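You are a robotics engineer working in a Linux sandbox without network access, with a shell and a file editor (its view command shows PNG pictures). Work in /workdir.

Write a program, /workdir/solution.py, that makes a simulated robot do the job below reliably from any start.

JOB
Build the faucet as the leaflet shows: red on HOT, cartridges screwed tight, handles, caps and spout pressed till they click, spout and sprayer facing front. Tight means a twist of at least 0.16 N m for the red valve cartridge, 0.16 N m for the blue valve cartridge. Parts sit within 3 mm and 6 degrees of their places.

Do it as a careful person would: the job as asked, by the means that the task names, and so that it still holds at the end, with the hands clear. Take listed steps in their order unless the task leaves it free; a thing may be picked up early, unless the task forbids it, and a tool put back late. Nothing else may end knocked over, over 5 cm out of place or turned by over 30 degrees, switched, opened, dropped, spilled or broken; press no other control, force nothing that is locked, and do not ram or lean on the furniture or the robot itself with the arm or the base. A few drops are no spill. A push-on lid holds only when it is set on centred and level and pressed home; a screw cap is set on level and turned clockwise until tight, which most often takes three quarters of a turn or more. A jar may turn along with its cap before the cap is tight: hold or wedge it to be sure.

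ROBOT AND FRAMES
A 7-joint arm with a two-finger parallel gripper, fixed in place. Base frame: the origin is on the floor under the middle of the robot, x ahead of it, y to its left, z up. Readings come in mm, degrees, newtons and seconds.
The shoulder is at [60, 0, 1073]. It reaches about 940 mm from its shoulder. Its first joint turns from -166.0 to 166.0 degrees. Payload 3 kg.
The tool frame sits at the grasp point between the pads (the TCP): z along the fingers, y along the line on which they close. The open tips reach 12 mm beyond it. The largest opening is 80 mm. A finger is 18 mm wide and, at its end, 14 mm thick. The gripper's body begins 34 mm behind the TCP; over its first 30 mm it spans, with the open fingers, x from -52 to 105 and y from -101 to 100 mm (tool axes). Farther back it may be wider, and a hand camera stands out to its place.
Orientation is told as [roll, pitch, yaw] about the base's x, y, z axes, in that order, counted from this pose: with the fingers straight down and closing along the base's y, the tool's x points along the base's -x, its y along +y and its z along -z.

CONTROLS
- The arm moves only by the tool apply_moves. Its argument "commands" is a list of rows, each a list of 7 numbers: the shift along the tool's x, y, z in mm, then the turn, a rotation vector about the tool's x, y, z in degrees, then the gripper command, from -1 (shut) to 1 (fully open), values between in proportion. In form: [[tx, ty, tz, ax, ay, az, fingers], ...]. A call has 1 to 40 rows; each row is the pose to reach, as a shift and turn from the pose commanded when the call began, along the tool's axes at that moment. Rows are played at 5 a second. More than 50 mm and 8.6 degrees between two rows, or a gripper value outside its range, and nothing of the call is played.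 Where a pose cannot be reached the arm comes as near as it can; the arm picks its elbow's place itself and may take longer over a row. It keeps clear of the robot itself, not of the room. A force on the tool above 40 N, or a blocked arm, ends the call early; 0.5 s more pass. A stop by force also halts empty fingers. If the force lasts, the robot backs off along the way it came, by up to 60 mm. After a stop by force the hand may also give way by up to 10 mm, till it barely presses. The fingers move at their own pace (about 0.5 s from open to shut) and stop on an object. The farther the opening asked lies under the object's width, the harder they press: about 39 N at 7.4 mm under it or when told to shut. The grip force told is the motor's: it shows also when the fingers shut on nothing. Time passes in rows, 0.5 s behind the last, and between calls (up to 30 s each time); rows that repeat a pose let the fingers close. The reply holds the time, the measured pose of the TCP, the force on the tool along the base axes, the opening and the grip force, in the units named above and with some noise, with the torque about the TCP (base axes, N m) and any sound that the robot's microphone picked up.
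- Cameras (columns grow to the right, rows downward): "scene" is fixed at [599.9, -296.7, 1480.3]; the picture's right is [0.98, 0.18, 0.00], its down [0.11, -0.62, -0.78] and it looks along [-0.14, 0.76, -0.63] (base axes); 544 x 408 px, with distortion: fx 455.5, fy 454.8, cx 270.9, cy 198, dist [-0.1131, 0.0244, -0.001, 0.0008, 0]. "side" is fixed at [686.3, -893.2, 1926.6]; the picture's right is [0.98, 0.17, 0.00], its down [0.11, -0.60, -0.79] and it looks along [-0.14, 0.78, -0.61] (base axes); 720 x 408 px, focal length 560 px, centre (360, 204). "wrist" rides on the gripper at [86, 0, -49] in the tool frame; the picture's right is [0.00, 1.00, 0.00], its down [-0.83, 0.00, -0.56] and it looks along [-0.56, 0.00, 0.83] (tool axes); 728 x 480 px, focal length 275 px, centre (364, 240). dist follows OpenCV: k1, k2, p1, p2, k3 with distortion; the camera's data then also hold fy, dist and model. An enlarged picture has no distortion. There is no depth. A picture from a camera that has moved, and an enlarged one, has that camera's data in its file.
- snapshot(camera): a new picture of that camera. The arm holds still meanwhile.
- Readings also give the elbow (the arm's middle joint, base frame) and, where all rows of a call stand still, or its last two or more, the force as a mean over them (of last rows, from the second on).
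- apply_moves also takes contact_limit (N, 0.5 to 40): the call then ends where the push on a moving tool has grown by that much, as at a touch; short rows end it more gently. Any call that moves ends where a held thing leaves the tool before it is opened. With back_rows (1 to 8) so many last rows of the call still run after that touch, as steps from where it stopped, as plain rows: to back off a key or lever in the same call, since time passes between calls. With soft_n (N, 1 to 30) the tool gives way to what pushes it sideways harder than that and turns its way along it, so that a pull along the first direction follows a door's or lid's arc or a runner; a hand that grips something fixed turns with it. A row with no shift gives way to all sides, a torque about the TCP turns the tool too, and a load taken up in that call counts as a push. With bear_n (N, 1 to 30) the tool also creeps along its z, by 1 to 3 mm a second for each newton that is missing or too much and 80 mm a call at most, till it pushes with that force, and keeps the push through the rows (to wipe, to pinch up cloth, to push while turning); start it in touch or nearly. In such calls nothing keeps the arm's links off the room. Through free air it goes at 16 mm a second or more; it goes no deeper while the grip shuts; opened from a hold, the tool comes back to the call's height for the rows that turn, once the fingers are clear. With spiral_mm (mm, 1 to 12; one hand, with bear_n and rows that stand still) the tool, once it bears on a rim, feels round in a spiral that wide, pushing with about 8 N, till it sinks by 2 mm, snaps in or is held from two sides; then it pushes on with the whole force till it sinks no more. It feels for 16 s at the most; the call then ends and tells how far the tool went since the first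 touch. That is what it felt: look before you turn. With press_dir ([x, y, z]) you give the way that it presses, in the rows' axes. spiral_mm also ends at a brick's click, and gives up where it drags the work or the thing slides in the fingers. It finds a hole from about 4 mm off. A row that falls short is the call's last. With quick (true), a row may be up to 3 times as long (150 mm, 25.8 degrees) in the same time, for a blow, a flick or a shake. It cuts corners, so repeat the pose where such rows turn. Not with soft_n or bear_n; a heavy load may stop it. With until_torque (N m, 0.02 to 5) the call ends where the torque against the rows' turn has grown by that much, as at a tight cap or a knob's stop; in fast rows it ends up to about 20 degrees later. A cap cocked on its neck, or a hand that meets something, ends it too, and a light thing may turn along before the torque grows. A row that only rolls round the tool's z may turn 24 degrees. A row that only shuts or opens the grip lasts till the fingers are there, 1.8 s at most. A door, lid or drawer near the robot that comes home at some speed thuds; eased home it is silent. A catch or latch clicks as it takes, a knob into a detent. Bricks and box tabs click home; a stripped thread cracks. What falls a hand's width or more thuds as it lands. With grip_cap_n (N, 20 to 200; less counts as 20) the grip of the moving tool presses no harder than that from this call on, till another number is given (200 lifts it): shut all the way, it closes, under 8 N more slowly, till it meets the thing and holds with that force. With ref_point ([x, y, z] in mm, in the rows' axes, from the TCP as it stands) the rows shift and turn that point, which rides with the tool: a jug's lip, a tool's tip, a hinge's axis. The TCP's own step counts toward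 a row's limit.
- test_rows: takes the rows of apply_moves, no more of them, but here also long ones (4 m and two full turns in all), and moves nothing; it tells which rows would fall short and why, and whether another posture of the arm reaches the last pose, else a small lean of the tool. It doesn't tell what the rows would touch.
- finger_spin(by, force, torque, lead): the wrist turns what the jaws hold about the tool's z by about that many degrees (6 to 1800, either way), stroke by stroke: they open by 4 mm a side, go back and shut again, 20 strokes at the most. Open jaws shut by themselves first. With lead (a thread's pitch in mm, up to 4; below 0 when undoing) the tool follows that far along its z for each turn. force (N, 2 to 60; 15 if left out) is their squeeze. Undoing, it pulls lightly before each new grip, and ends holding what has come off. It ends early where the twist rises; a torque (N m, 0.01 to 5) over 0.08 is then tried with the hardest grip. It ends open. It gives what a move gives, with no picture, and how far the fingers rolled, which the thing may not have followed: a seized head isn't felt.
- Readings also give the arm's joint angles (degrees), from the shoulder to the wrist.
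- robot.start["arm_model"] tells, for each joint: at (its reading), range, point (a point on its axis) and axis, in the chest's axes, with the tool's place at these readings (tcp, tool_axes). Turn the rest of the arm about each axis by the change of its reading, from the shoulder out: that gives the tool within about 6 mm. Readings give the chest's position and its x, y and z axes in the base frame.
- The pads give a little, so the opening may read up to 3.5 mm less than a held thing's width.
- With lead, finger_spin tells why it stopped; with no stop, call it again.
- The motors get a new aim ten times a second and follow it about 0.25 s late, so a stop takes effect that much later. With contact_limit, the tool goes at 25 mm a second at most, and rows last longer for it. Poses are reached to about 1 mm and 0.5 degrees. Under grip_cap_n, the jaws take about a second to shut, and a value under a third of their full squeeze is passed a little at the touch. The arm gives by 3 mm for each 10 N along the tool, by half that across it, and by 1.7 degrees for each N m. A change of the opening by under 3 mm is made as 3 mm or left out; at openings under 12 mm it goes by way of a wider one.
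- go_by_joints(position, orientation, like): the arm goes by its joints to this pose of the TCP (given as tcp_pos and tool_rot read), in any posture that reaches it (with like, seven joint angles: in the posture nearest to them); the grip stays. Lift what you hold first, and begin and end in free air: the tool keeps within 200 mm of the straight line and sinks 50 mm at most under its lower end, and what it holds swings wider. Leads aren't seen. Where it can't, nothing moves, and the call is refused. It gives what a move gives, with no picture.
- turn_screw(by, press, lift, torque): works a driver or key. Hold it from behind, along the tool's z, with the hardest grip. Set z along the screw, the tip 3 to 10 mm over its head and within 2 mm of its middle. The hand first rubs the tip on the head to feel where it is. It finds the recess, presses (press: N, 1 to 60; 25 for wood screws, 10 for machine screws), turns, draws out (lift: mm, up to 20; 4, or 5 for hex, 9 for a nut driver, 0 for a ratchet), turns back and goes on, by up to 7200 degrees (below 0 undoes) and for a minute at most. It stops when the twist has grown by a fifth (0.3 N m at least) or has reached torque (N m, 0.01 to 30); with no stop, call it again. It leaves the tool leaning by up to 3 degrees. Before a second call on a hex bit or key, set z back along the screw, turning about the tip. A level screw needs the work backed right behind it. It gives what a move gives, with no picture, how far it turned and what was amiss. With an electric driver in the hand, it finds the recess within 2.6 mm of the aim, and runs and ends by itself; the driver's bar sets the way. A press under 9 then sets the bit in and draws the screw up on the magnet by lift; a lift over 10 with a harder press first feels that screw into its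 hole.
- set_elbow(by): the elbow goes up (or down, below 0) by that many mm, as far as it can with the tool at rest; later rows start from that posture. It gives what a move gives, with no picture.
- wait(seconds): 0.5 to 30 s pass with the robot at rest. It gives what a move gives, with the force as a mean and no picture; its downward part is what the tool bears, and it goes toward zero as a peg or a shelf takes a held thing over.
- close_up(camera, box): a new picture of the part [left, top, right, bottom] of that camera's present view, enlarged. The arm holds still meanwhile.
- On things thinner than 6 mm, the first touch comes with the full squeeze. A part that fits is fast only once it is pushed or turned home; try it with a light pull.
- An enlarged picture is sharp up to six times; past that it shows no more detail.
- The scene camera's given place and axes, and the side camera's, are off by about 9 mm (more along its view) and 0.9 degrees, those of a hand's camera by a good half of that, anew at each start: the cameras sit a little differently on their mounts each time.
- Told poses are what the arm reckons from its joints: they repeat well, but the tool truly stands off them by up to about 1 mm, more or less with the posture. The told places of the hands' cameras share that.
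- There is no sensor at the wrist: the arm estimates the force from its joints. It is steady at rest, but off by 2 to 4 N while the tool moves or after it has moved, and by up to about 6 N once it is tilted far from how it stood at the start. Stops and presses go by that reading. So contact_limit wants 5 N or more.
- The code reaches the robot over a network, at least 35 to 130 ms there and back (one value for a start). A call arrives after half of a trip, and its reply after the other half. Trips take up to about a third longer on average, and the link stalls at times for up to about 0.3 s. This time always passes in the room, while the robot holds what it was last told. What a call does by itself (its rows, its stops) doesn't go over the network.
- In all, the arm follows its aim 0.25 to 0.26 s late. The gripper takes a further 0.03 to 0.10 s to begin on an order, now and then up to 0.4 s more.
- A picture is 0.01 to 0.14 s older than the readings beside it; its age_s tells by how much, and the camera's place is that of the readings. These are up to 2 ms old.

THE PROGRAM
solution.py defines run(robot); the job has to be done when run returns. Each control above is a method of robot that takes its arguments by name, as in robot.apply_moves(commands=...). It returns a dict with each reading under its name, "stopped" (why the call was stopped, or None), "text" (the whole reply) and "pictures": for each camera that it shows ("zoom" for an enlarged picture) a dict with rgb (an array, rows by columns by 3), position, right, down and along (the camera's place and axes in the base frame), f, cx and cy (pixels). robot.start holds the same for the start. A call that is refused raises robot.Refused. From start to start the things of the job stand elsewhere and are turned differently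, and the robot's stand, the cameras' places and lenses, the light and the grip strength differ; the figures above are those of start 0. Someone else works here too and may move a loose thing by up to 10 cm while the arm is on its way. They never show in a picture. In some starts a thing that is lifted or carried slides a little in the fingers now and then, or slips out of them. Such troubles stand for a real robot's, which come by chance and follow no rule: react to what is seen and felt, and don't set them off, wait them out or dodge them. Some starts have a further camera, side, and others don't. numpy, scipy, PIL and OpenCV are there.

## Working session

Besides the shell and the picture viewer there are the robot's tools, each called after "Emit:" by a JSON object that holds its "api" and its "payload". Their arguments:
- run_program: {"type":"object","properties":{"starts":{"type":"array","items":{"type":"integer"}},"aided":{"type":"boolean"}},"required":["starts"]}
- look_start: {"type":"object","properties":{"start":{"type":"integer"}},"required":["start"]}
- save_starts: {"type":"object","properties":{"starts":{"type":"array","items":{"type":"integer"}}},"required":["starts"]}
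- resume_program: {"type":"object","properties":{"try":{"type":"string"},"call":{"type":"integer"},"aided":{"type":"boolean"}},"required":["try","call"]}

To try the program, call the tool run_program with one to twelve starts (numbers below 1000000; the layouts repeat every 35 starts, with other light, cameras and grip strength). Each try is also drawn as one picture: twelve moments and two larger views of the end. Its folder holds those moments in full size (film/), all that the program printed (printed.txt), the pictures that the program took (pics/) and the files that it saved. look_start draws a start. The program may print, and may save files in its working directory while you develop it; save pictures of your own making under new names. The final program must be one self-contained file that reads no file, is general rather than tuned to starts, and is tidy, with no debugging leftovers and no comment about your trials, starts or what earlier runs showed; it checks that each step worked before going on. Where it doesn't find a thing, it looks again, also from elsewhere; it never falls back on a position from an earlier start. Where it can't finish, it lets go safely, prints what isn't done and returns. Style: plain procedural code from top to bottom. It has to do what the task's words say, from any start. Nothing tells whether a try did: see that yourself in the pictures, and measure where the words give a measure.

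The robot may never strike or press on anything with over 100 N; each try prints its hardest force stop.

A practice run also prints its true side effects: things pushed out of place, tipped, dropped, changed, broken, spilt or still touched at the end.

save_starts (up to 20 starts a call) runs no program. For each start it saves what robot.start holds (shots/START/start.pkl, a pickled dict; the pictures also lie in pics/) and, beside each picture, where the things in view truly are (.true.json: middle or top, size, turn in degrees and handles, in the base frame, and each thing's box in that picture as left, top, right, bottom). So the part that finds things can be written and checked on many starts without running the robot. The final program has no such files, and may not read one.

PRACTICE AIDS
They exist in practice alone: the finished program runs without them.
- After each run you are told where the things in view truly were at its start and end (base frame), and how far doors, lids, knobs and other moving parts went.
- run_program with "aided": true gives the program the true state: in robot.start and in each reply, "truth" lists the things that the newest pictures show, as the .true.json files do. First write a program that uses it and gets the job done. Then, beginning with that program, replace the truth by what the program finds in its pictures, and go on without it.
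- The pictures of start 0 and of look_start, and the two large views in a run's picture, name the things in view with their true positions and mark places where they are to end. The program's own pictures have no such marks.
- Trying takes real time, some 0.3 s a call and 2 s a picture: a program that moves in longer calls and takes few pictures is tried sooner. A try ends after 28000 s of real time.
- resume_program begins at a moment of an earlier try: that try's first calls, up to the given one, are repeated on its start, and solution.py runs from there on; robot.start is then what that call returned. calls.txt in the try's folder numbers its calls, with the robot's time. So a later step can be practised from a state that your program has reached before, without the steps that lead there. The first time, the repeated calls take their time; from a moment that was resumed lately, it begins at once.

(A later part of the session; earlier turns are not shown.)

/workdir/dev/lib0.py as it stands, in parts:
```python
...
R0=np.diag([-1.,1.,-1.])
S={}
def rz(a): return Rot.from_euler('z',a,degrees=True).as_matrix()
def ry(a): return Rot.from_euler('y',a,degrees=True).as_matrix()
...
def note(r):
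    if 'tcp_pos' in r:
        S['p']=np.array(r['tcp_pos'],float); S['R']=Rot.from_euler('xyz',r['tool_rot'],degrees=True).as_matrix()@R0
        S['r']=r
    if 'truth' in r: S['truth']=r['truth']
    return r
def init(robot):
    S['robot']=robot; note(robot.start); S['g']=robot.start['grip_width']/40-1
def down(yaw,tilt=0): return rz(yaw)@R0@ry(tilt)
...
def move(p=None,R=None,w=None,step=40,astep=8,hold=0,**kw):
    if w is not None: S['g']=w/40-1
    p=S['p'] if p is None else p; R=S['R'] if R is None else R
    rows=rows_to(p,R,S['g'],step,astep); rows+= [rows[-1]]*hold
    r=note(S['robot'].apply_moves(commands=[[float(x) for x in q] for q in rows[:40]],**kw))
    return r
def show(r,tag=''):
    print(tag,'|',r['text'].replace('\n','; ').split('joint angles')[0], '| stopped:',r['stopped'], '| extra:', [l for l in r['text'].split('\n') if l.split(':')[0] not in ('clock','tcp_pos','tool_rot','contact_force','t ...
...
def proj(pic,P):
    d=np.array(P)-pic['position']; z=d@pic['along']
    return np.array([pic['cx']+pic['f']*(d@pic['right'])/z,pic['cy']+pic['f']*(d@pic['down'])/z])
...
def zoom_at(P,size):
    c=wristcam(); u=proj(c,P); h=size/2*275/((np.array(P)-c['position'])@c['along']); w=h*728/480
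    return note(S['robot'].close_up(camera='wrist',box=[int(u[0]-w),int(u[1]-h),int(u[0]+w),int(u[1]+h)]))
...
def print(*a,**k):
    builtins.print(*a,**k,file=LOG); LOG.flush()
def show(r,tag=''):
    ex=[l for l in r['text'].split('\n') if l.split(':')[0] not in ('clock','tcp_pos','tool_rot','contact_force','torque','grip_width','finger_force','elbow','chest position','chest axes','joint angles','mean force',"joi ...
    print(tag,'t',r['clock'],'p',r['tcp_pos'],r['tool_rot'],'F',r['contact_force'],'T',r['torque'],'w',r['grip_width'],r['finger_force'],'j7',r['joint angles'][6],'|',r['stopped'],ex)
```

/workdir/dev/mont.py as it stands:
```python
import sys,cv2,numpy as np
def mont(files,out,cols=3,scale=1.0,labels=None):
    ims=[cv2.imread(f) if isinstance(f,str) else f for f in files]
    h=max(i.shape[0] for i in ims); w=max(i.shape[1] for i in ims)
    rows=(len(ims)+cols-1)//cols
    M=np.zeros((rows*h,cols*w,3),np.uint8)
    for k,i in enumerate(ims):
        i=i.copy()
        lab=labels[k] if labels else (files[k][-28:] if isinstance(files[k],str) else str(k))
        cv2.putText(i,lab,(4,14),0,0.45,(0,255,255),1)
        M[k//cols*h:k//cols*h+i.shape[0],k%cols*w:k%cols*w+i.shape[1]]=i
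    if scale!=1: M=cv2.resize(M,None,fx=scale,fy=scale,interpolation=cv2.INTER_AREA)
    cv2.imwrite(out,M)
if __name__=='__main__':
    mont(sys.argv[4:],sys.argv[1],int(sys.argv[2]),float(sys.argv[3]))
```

View /tmp/m.png

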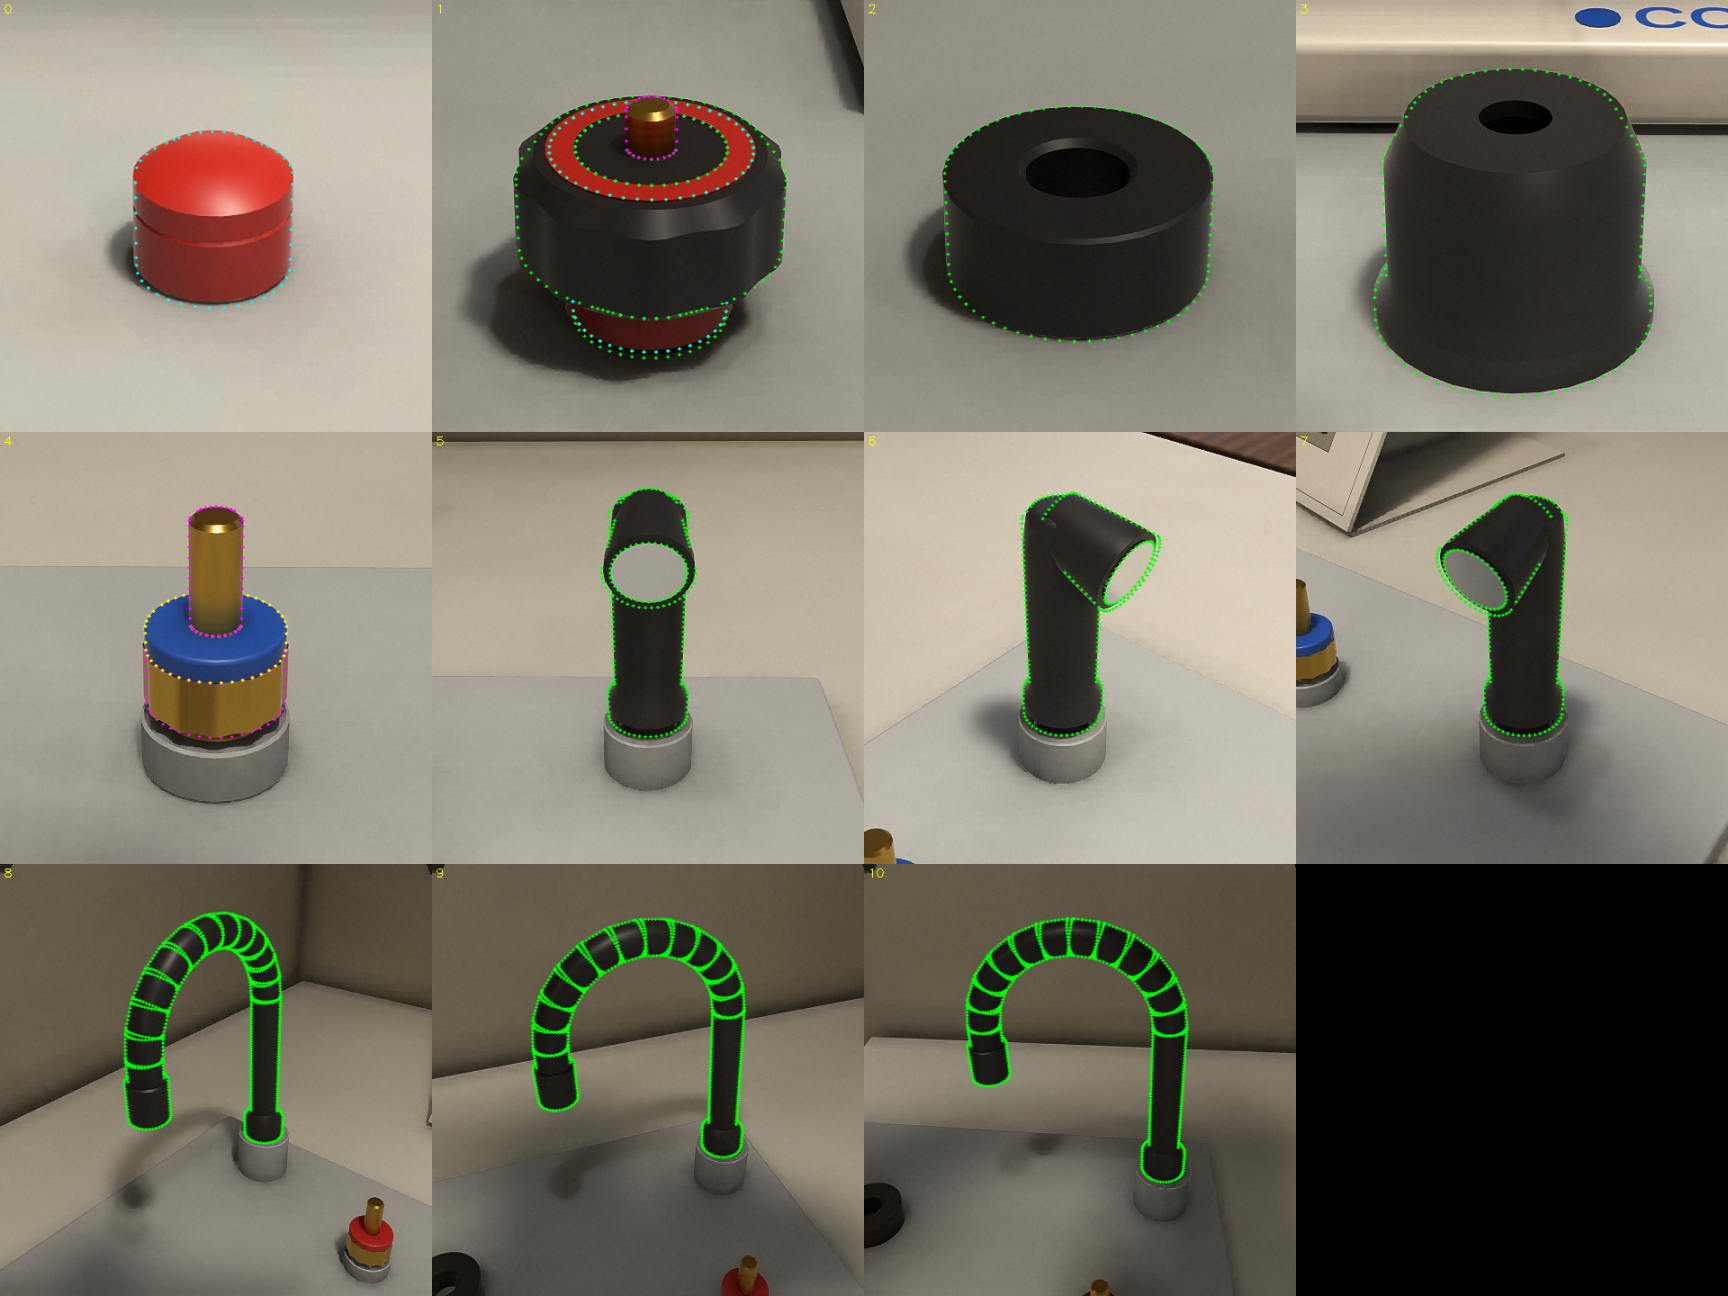

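```bash
cd /workdir; cat >> dev/lib0.py <<'E'
D=[]
def tr(name=None):
    r=note(S['robot'].snapshot(camera='scene'))
    for t in r['truth']:
        if name and name in t['name']: print('   TRUE',t['name'],t['centre'],t['yaw'],t['tilt'],t['foot_top_z'],{k:v for k,v in t.items() if k not in('name','centre','yaw','tilt','foot_top_z','size','box')})
    return r
def keep(tag,P,size):
    D.append(dict(tag=tag,pic=zoom_at(P,size)['pictures']['zoom'],p=S['p'],R=S['R'],w=S['r']['grip_width'])); pickle.dump(D,open('D.pkl','wb'))
def travel(p,R,z=1000):
    move([*S['p'][:2],max(z,S['p'][2])]); move([p[0],p[1],max(z,p[2])],R); move(p,R,hold=1); return move(p,R)
def grip(w):
    S['g']=w/40-1
    return note(S['robot'].apply_moves(commands=[[0,0,0,0,0,0,S['g']]]*2))
def bear(n,rows=10,**kw):
    return note(S['robot'].apply_moves(commands=[[0,0,0,0,0,0,S['g']]]*rows,bear_n=n,**kw))
BODY=np.array([549.4,473.45,752]); BY=-46.18
def bp(x,z): return BODY+rz(BY)@[x,0,z]
E
cat > dev/e4.py <<'E'
def run(robot):
    init(robot)
    T={t['name']:t for t in S['truth']}
    R=down(BY+90)
    for n,x in (('blue valve cartridge',65),('red valve cartridge',-135)):
        P=np.array([*T[n]['centre'][:2],752+28.])
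        if n[0]=='r': R=down(BY+180-20)
        move(w=50); show(travel(P+[0,0,60],R),'above'); show(move(P,R,step=15,hold=1),'down'); show(grip(0),'grip')
        show(move(P+[0,0,80],R,step=15,hold=1),'lift'); keep(n,S['p'],80); tr(n)
        Q=bp(x,51+28+8)
        R=down(BY+90)
        show(travel(Q+[0,0,10],R),'hover'); keep(n+' hover',S['p']-[0,0,15],110)
        show(move(Q-[0,0,30],R,step=3,contact_limit=6),'touch'); keep(n+' touch',S['p']-[0,0,15],110); tr(n)
        show(bear(8),'bear'); tr(n)
        if n[0]=='b':
          for k in range(4):
            show(note(robot.finger_spin(by=360,force=15,torque=0.25,lead=2)),'spin'); tr(n); keep(n+' spin',S['p']-[0,0,15],110)
        else:
          for k in range(3):
            r=note(robot.apply_moves(commands=[[0,0,0,0,0,8*(i+1),S['g']] for i in range(6)],bear_n=6)); show(r,'turn'); tr(n)
          show(note(robot.finger_spin(by=1800,force=15,torque=0.25,lead=2)),'spin'); tr(n); keep(n+' spin',S['p']-[0,0,15],110)
        grip(50); move(S['p']+[0,0,60])
E
cat dev/lib0.py dev/e4.py > solution.py
```

```text
(no output)
```

Emit:
{"api": "run_program", "payload": {"starts": [0], "aided": true}}

```text
start 0: the program crashed; ended at 12 s after 9 calls; force stops 1, the hardest at 48 N; side effects: none; picture: runs/007_start0/film.png
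truly, at the start (base frame, mm): faucet body middle [549.0, 473.0, 792.0], turned -46.0 degrees; valve cover middle [240.0, 472.0, 764.0], turned 133.0 degrees; valve cover middle [477.0, 382.0, 770.0], turned -149.0 degrees; spout collar middle [243.0, 610.0, 761.0], turned 36.0 degrees; side sprayer middle [822.0, 264.0, 808.0], turned -46.0 degrees; red valve cartridge middle [412.0, 674.0, 778.0], turned -46.0 degrees; red ringed handle middle [303.0, 549.0, 771.0], turned -46.0 degrees; red index cap middle [383.0, 455.0, 759.0], turned 20.0 degrees; blue valve cartridge middle [744.0, 327.0, 778.0], turned -46.0 degrees; blue ringed handle middle [614.0, 224.0, 771.0], turned -46.0 degrees; blue index cap middle [554.0, 258.0, 759.0], turned -126.0 degrees; gooseneck spout middle [320.0, 739.0, 860.0], turned -46.0 degrees; gray kit board middle [520.0, 445.0, 763.0], turned -46.0 degrees
truly, at the end (base frame, mm): faucet body middle [549.0, 473.0, 792.0], turned -46.0 degrees; valve cover middle [240.0, 472.0, 764.0], turned 133.0 degrees; valve cover middle [477.0, 382.0, 770.0], turned -149.0 degrees; spout collar middle [243.0, 610.0, 761.0], turned 36.0 degrees; side sprayer middle [820.0, 259.0, 808.0], turned -48.0 degrees; red valve cartridge middle [412.0, 674.0, 778.0], turned -46.0 degrees; red ringed handle middle [303.0, 549.0, 771.0], turned -46.0 degrees; red index cap middle [383.0, 455.0, 759.0], turned 20.0 degrees; blue valve cartridge middle [741.0, 322.0, 780.0], turned -61.0 degrees; blue ringed handle middle [614.0, 224.0, 771.0], turned -46.0 degrees; blue index cap middle [554.0, 259.0, 759.0], turned -126.0 degrees; gooseneck spout middle [320.0, 739.0, 860.0], turned -46.0 degrees; gray kit board middle [520.0, 445.0, 763.0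], turned -46.0 degrees; faucet leaflet middle [732.0, 714.0, 873.0], turned -58.0 degrees
Traceback (most recent call last):
  File "solution.py", line 73, in run
    show(move(P+[0,0,80],R,step=15,hold=1),'lift'); keep(n,S['p'],80); tr(n)
                                                    ~~~~^^^^^^^^^^^^^
  File "solution.py", line 55, in keep
    D.append(dict(tag=tag,pic=zoom_at(P,size)['pictures']['zoom'],p=S['p'],R=S['R'],w=S['r']['grip_width'])); pickle.dump(D,open('D.pkl','wb'))
                              ~~~~~~~^^^^^^^^
  File "solution.py", line 40, in zoom_at
    return note(S['robot'].close_up(camera='wrist',box=[int(u[0]-w),int(u[1]-h),int(u[0]+w),int(u[1]+h)]))
                ~~~~~~~~~~~~~~~~~~~^^^^^^^^^^^^^^^^^^^^^^^^^^^^^^^^^^^^^^^^^^^^^^^^^^^^^^^^^^^^^^^^^^^^^^
Refused: 500 is not a number from 0 to 480
```

```bash
cd /workdir; cat > dev/last.py <<'E'
import pickle,sys,cv2,glob
sys.path.insert(0,'/workdir/dev')
from mont import mont
d=sorted(glob.glob('/workdir/runs/*'))[-1]
print(d); print(open(d+'/log.txt').read())
D=pickle.load(open(d+'/D.pkl','rb'))
mont([x['pic']['rgb'][::-1,::-1,::-1][:,124:604].copy() for x in D],'/tmp/m.png',5,0.65,labels=[x['tag'] for x in D])
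E
python3 dev/last.py
```

```text
/workdir/runs/007_start0
above t 7.5 p [743.6, 326.6, 840.4] [0.0, 0.0, 43.8] F [0.1, 0.5, 0.6] T [-0.06, 0.0, -0.12] w 49.9 0.1 j7 -23.5 | None []
down t 9.3 p [754.4, 327.3, 817.1] [-7.0, -2.5, 43.2] F [-2.0, -1.5, 1.1] T [0.3, -0.07, 0.09] w 49.9 0.0 j7 -19.3 | stopped in row 6: the force on the tool passed its limit at 48 N (the readings are from after the stop); the commanded pose is now the measured one ['stops so far: 1, the hardest at 48 N', 'stopped in row 6: the force on the tool passed its limit at 48 N (the readings are from after the stop); the commanded pose is now the measured one']
grip t 10.5 p [753.1, 330.1, 816.3] [-5.3, -2.3, 43.5] F [-0.7, 0.5, 1.6] T [0.09, -0.12, -0.08] w 0.0 29.0 j7 -20.4 | None ['stops so far: 1, the hardest at 48 N']
lift t 11.9 p [743.4, 326.8, 860.4] [0.0, 0.0, 43.8] F [0.4, 0.3, 0.8] T [0.18, -0.16, -0.14] w 0.0 29.3 j7 -23.0 | None ['stops so far: 1, the hardest at 48 N']
Traceback (most recent call last):
  File "/workdir/dev/last.py", line 6, in <module>
    D=pickle.load(open(d+'/D.pkl','rb'))
                  ~~~~^^^^^^^^^^^^^^^^^
FileNotFoundError: [Errno 2] No such file or directory: '/workdir/runs/007_start0/D.pkl'
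```

View /tmp/m.png

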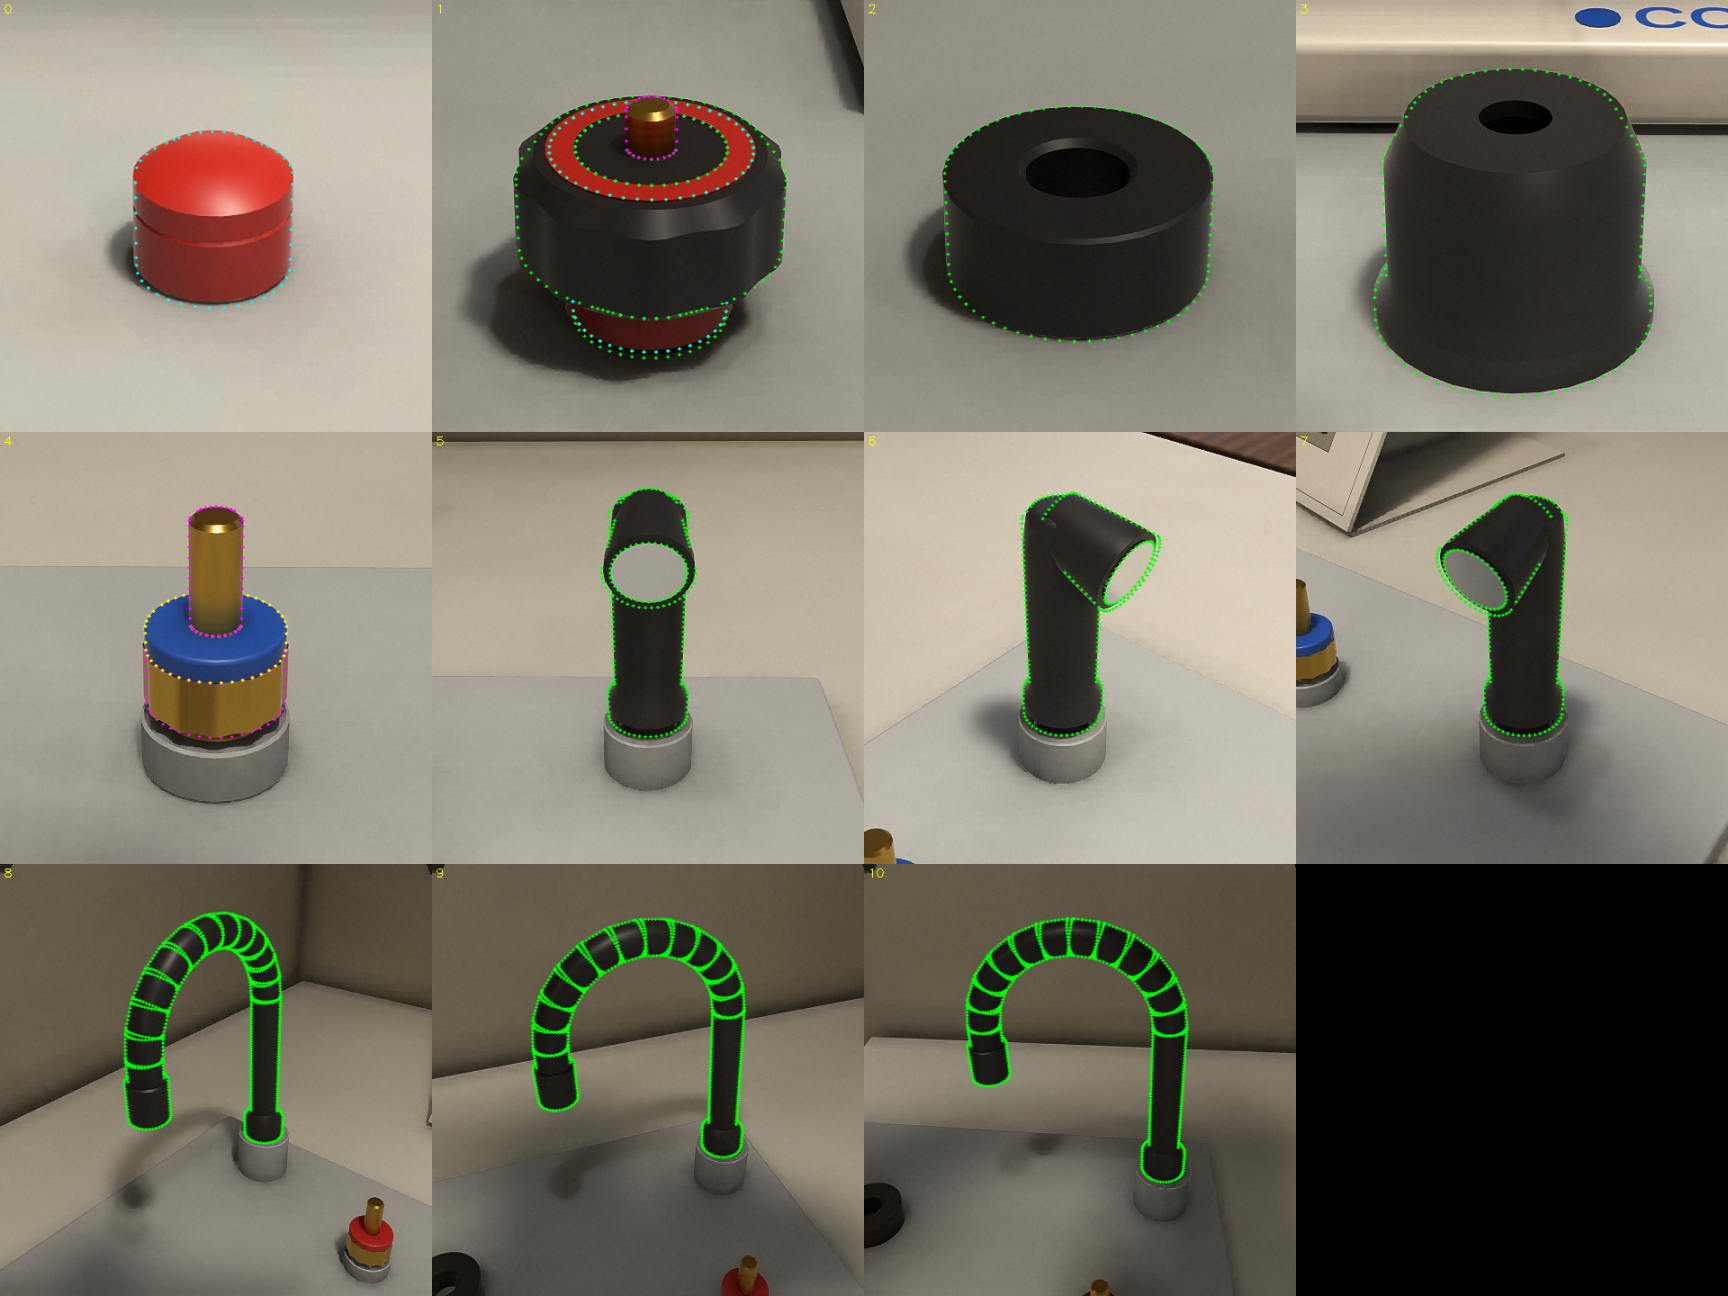

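```bash
cd /workdir; python3 - <<'E'
s=open('dev/lib0.py').read()
s=s.replace("box=[int(u[0]-w),int(u[1]-h),int(u[0]+w),int(u[1]+h)]","box=[int(max(0,u[0]-w)),int(max(0,u[1]-h)),int(min(728,u[0]+w)),int(min(480,u[1]+h))]")
open('dev/lib0.py','w').write(s)
E
cat > dev/e5.py <<'E'
def run(robot):
    init(robot)
    sc=robot.start['pictures']['scene']
    P=np.array([560,200,1060.])
    for k,(yaw,lean) in enumerate([(0,0),(90,0),(180,0)]):
        d=P+[0,0,60]-sc['position']; az=np.degrees(np.arctan2(d[1],d[0])); el=np.degrees(np.arctan2(-d[2],np.hypot(d[0],d[1])))
        R=rz(az)@ry(el)@rz(yaw-90)@R0
        p=P+[0,0,60]+R[:,2]*100
        r=move(p,R,hold=2); show(r)
        u=proj(sc,P+[0,0,60])
        pic=robot.close_up(camera='scene',box=[int(u[0]-150),int(max(0,u[1]-130)),int(u[0]+150),int(u[1]+100)])['pictures']['zoom']
        D.append(dict(pic=pic,p=S['p'],R=S['R']))
    pickle.dump(D,open('D.pkl','wb'))
E
cat dev/lib0.py dev/e5.py > solution.py
```

```text
(no output)
```

Emit:
{"api": "run_program", "payload": {"starts": [0], "aided": true}}

```text
start 0: the program ran to its end; ended at 10 s after 6 calls; force stops 0; side effects: none; picture: runs/008_start0/film.png
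truly, at the start (base frame, mm): faucet body middle [549.0, 473.0, 792.0], turned -46.0 degrees; valve cover middle [240.0, 472.0, 764.0], turned 133.0 degrees; valve cover middle [477.0, 382.0, 770.0], turned -149.0 degrees; spout collar middle [243.0, 610.0, 761.0], turned 36.0 degrees; side sprayer middle [822.0, 264.0, 808.0], turned -46.0 degrees; red valve cartridge middle [412.0, 674.0, 778.0], turned -46.0 degrees; red ringed handle middle [303.0, 549.0, 771.0], turned -46.0 degrees; red index cap middle [383.0, 455.0, 759.0], turned 20.0 degrees; blue valve cartridge middle [744.0, 327.0, 778.0], turned -46.0 degrees; blue ringed handle middle [614.0, 224.0, 771.0], turned -46.0 degrees; blue index cap middle [554.0, 258.0, 759.0], turned -126.0 degrees; gooseneck spout middle [320.0, 739.0, 860.0], turned -46.0 degrees; gray kit board middle [520.0, 445.0, 763.0], turned -46.0 degrees
truly, at the end (base frame, mm): faucet body middle [549.0, 473.0, 792.0], turned -46.0 degrees; valve cover middle [240.0, 472.0, 764.0], turned 133.0 degrees; valve cover middle [477.0, 382.0, 770.0], turned -149.0 degrees; spout collar middle [243.0, 610.0, 761.0], turned 36.0 degrees; side sprayer middle [822.0, 264.0, 808.0], turned -46.0 degrees; red valve cartridge middle [412.0, 674.0, 778.0], turned -46.0 degrees; red ringed handle middle [303.0, 549.0, 771.0], turned -46.0 degrees; red index cap middle [383.0, 455.0, 759.0], turned 20.0 degrees; blue valve cartridge middle [744.0, 327.0, 778.0], turned -46.0 degrees; blue ringed handle middle [614.0, 224.0, 771.0], turned -46.0 degrees; blue index cap middle [554.0, 258.0, 759.0], turned -126.0 degrees; gooseneck spout middle [320.0, 739.0, 860.0], turned -46.0 degrees; gray kit board middle [520.0, 445.0, 763.0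], turned -46.0 degrees
```

```bash
cd /workdir; rm /tmp/m.png; d=$(ls -d runs/* | tail -1); cat $d/log.txt | cut -c1-250; python3 - <<E
import pickle,sys,cv2,numpy as np
sys.path.insert(0,'dev')
from mont import mont
D=pickle.load(open('$d/D.pkl','rb'))
ims=[]
for k,d in enumerate(D):
    p=d['pic']; ax=1 if k==1 else 0
    g=np.stack(np.meshgrid(np.arange(-150,150,.5),np.arange(-300,40,.5)),-1)
    P=d['p']+g[...,:1]*d['R'][:,ax]+g[...,1:]*d['R'][:,2]-p['position']
    z=P@p['along']; u=(P@p['right']/z*p['f']+p['cx']).astype('f4'); v=(P@p['down']/z*p['f']+p['cy']).astype('f4')
    im=cv2.remap(p['rgb'][...,::-1].copy(),u,v,1)
    for x in range(-150,150,50): cv2.line(im,((x+150)*2,0),((x+150)*2,700),(0,255,0),1); cv2.putText(im,str(x),((x+150)*2+2,670),0,.45,(0,0,255))
    for x in range(-300,40,50): cv2.line(im,(0,(x+300)*2),(700,(x+300)*2),(0,255,0),1); cv2.putText(im,str(x),(2,(x+300)*2-2),0,.45,(0,0,255))
    ims.append(im)
mont(ims,'/tmp/m.png',3,1)
E
```

```text
 t 3.0 p [564.7, 141.4, 1039.4] [-35.8, 0.0, 4.7] F [0.0, 1.2, 0.2] T [0.14, 0.16, 0.06] w 80.0 0.1 j7 35.7 | None []
 t 6.6 p [564.6, 141.7, 1038.6] [-0.1, 36.0, 94.6] F [-0.8, 1.3, 0.5] T [0.09, -0.2, -0.08] w 80.0 0.0 j7 -53.8 | None []
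 t 10.1 p [564.5, 141.9, 1038.7] [35.8, -0.2, -175.4] F [-0.7, 1.7, 1.9] T [0.2, -0.05, -0.03] w 80.0 0.0 j7 -143.8 | None []
```

View /tmp/m.png

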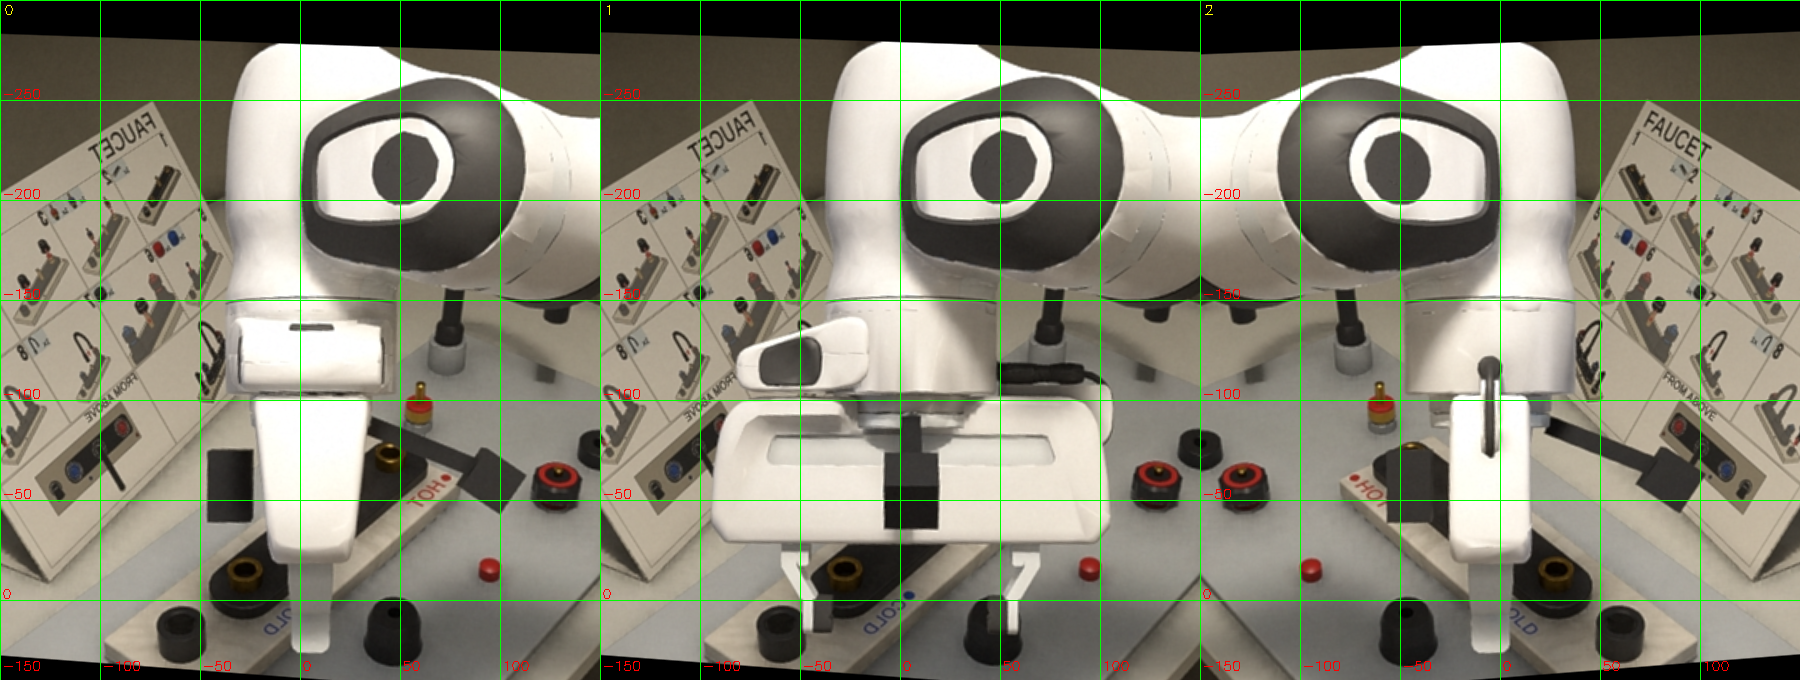

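```bash
cd /workdir; sed -i "s/        if n\[0\]=='r': R=down(BY+180-20)/        R=down(BY+165) if n[0]=='r' else down(BY+15)/" dev/e4.py; cat dev/lib0.py dev/e4.py > solution.py; rm -f /tmp/m.png
```

```text
(no output)
```

Emit:
{"api": "run_program", "payload": {"starts": [0], "aided": true}}

```text
start 0: the program ran to its end; ended at 226 s after 65 calls; force stops 0; side effects: none; picture: runs/009_start0/film.png
truly, at the start (base frame, mm): faucet body middle [549.0, 473.0, 792.0], turned -46.0 degrees; valve cover middle [240.0, 472.0, 764.0], turned 133.0 degrees; valve cover middle [477.0, 382.0, 770.0], turned -149.0 degrees; spout collar middle [243.0, 610.0, 761.0], turned 36.0 degrees; side sprayer middle [822.0, 264.0, 808.0], turned -46.0 degrees; red valve cartridge middle [412.0, 674.0, 778.0], turned -46.0 degrees; red ringed handle middle [303.0, 549.0, 771.0], turned -46.0 degrees; red index cap middle [383.0, 455.0, 759.0], turned 20.0 degrees; blue valve cartridge middle [744.0, 327.0, 778.0], turned -46.0 degrees; blue ringed handle middle [614.0, 224.0, 771.0], turned -46.0 degrees; blue index cap middle [554.0, 258.0, 759.0], turned -126.0 degrees; gooseneck spout middle [320.0, 739.0, 860.0], turned -46.0 degrees; gray kit board middle [520.0, 445.0, 763.0], turned -46.0 degrees
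truly, at the end (base frame, mm): faucet body middle [549.0, 472.0, 792.0], turned -46.0 degrees; valve cover middle [239.0, 471.0, 764.0], turned 133.0 degrees; valve cover middle [477.0, 382.0, 770.0], turned -149.0 degrees; spout collar middle [243.0, 610.0, 761.0], turned 36.0 degrees; side sprayer middle [822.0, 264.0, 808.0], turned -46.0 degrees; red valve cartridge middle [454.0, 569.0, 815.0], turned -62.0 degrees; red ringed handle middle [303.0, 549.0, 771.0], turned -46.0 degrees; red index cap middle [383.0, 455.0, 759.0], turned 20.0 degrees; blue valve cartridge middle [594.0, 426.0, 815.0], turned 29.0 degrees; blue ringed handle middle [615.0, 224.0, 771.0], turned -46.0 degrees; blue index cap middle [554.0, 259.0, 759.0], turned -126.0 degrees; gooseneck spout middle [320.0, 739.0, 860.0], turned -47.0 degrees; gray kit board middle [520.0, 445.0, 763.0], turned -46.0 degrees; faucet leaflet middle [732.0, 714.0, 873.0], turned -58.0 degrees
```

```bash
cd /workdir; python3 dev/last.py
```

```text
/workdir/runs/009_start0
above t 7.7 p [744.4, 327.1, 840.3] [0.3, 0.3, -30.8] F [-0.5, 0.6, 1.3] T [-0.14, 0.04, 0.11] w 49.9 0.1 j7 50.6 | None []
down t 9.7 p [744.2, 326.9, 778.9] [-0.2, 0.0, -31.3] F [0.2, 0.3, 1.7] T [0.11, 0.16, -0.14] w 49.9 0.0 j7 51.3 | None []
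grip t 10.9 p [744.2, 326.9, 779.0] [-0.2, 0.0, -31.3] F [-0.5, 0.3, 1.6] T [0.01, -0.01, -0.15] w 26.0 39.3 j7 51.3 | None []
lift t 12.9 p [743.5, 327.0, 860.3] [0.0, -0.1, -31.3] F [-0.1, -0.4, -0.5] T [0.34, 0.02, -0.14] w 26.0 39.5 j7 51.6 | None []
   TRUE blue valve cartridge [743.0, 327.0, 860.0] -46.0 0 [833.0, 886.0] {}
hover t 19.7 p [594.4, 426.4, 848.0] [0.1, 0.4, 44.1] F [0.3, 0.2, 0.1] T [-0.09, -0.1, -0.03] w 26.0 39.3 j7 -5.5 | None []
touch t 22.9 p [594.3, 426.6, 819.9] [-0.2, -0.1, 44.1] F [-0.4, 1.5, 0.8] T [-0.14, -0.04, 0.17] w 26.0 39.4 j7 -6.1 | stopped in row 12: the force on the tool changed by as much as was asked; the commanded pose now lies on the row's line, as far along as the tool got ["stopped in row 12: the force on the tool changed by as much as was asked; the commanded pose now lies on the row's line, as far along as the tool got"]
   TRUE blue valve cartridge [594.0, 426.0, 819.0] 29.0 0 [793.0, 846.0] {}
bear t 25.8 p [594.4, 426.7, 819.9] [-0.2, -0.1, 44.1] F [-2.1, -0.2, 6.6] T [-0.18, -0.02, 0.18] w 26.0 38.4 j7 -6.1 | None []
   TRUE blue valve cartridge [594.0, 426.0, 819.0] 29.0 0 [793.0, 846.0] {}
spin t 53.2 p [593.8, 425.7, 818.4] [-0.5, -0.5, 44.0] F [-0.4, 0.6, 0.7] T [0.07, -0.02, 0.16] w 41.4 0.1 j7 -2.4 | None ['fingers rolled: 360.0', 'strokes: 4']
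   TRUE blue valve cartridge [594.0, 426.0, 818.0] 29.0 0 [791.0, 844.0] {}
spin t 81.2 p [593.9, 426.0, 817.0] [-0.8, -0.4, 43.7] F [0.9, -0.4, 1.0] T [0.07, -0.09, -0.07] w 41.4 0.0 j7 0.1 | None ['fingers rolled: 360.0', 'strokes: 4']
   TRUE blue valve cartridge [594.0, 426.0, 816.0] 29.0 0 [790.0, 843.0] {}
spin t 116.1 p [593.9, 426.1, 815.7] [-0.7, -0.3, 44.9] F [0.5, 0.0, 1.4] T [-0.25, -0.08, -0.07] w 41.4 0.0 j7 0.0 | the twist at the wrist rose to the torque asked for ['fingers rolled: 314.0', 'strokes: 5', 'stopped: the twist at the wrist rose to the torque asked for']
   TRUE blue valve cartridge [594.0, 426.0, 815.0] 29.0 0 [788.0, 841.0] {}
spin t 128.2 p [594.1, 426.2, 815.7] [-0.3, -0.4, 43.3] F [-0.3, -0.6, 1.5] T [0.26, -0.06, -0.19] w 41.4 0.0 j7 1.0 | the twist at the wrist rose to the torque asked for ['fingers rolled: 2.0', 'strokes: 2', 'stopped: the twist at the wrist rose to the torque asked for']
   TRUE blue valve cartridge [594.0, 426.0, 815.0] 29.0 0 [788.0, 841.0] {}
above t 138.6 p [412.5, 674.2, 840.5] [0.1, -0.4, 118.7] F [-0.1, 1.1, 0.6] T [0.05, 0.01, -0.05] w 50.4 0.0 j7 -46.4 | None []
down t 140.5 p [412.3, 673.2, 780.0] [-0.1, 0.3, 118.7] F [-0.9, 0.6, -0.2] T [0.12, -0.09, 0.07] w 50.4 0.0 j7 -45.9 | None []
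grip t 141.7 p [412.3, 673.0, 779.9] [0.0, 0.3, 118.7] F [-1.0, 0.2, 0.3] T [0.21, -0.04, -0.01] w 26.0 39.0 j7 -45.9 | None []
lift t 143.7 p [411.9, 674.1, 859.9] [-0.2, 0.0, 119.0] F [0.8, 0.1, 0.4] T [0.07, 0.13, -0.14] w 26.0 38.6 j7 -46.6 | None []
   TRUE red valve cartridge [411.0, 675.0, 859.0] -46.0 0 [832.0, 885.0] {}
hover t 150.6 p [455.5, 571.6, 849.3] [-0.2, 0.1, 43.9] F [0.2, 1.1, 0.3] T [-0.08, 0.05, -0.06] w 26.0 38.7 j7 17.9 | None []
touch t 153.1 p [456.2, 570.9, 829.1] [-0.2, 0.2, 43.9] F [0.9, 0.6, 0.6] T [0.01, 0.06, 0.01] w 26.0 38.8 j7 18.1 | stopped in row 9: the force on the tool changed by as much as was asked; the commanded pose now lies on the row's line, as far along as the tool got ["stopped in row 9: the force on the tool changed by as much as was asked; the commanded pose now lies on the row's line, as far along as the tool got"]
   TRUE red valve cartridge [457.0, 572.0, 828.0] -121.0 0 [801.0, 854.0] {}
bear t 156.0 p [456.0, 570.8, 828.9] [-0.2, 0.1, 43.9] F [-0.4, -1.6, 6.3] T [-0.04, 0.03, 0.01] w 26.0 38.8 j7 18.2 | None []
   TRUE red valve cartridge [457.0, 571.0, 828.0] -121.0 0 [801.0, 854.0] {}
turn t 158.0 p [455.4, 570.9, 823.8] [0.0, 0.3, -4.3] F [-1.0, -0.5, 0.1] T [-0.05, 0.32, -0.05] w 26.0 38.9 j7 61.2 | None []
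   TRUE red valve cartridge [456.0, 571.0, 822.0] -169.0 0 [796.0, 849.0] {}
turn t 160.1 p [455.3, 571.3, 820.5] [-0.1, 0.3, -52.4] F [-3.6, -1.4, 5.6] T [0.26, 0.23, 0.08] w 26.0 38.3 j7 104.1 | None []
   TRUE red valve cartridge [456.0, 570.0, 819.0] 143.0 0 [792.0, 846.0] {}
turn t 162.1 p [454.8, 570.0, 820.2] [-0.7, 0.0, -97.5] F [-1.8, -1.2, 0.1] T [-0.14, 0.12, -0.05] w 26.0 38.5 j7 119.7 | None ['out of reach, approached as far as the arm can: row 6 (row 6: joint 7 at its end (1 is at the shoulder); short by 0.0 mm and 3.0 degrees)']
   TRUE red valve cartridge [455.0, 569.0, 819.0] 98.0 0 [792.0, 845.0] {}
spin t 222.7 p [454.7, 569.9, 815.6] [0.6, 0.4, -77.8] F [0.3, -0.4, 2.3] T [0.16, -0.06, 0.14] w 41.4 0.0 j7 118.8 | None ['fingers rolled: 880.0', 'strokes: 6']
   TRUE red valve cartridge [454.0, 569.0, 815.0] -62.0 0 [789.0, 842.0] {}
```

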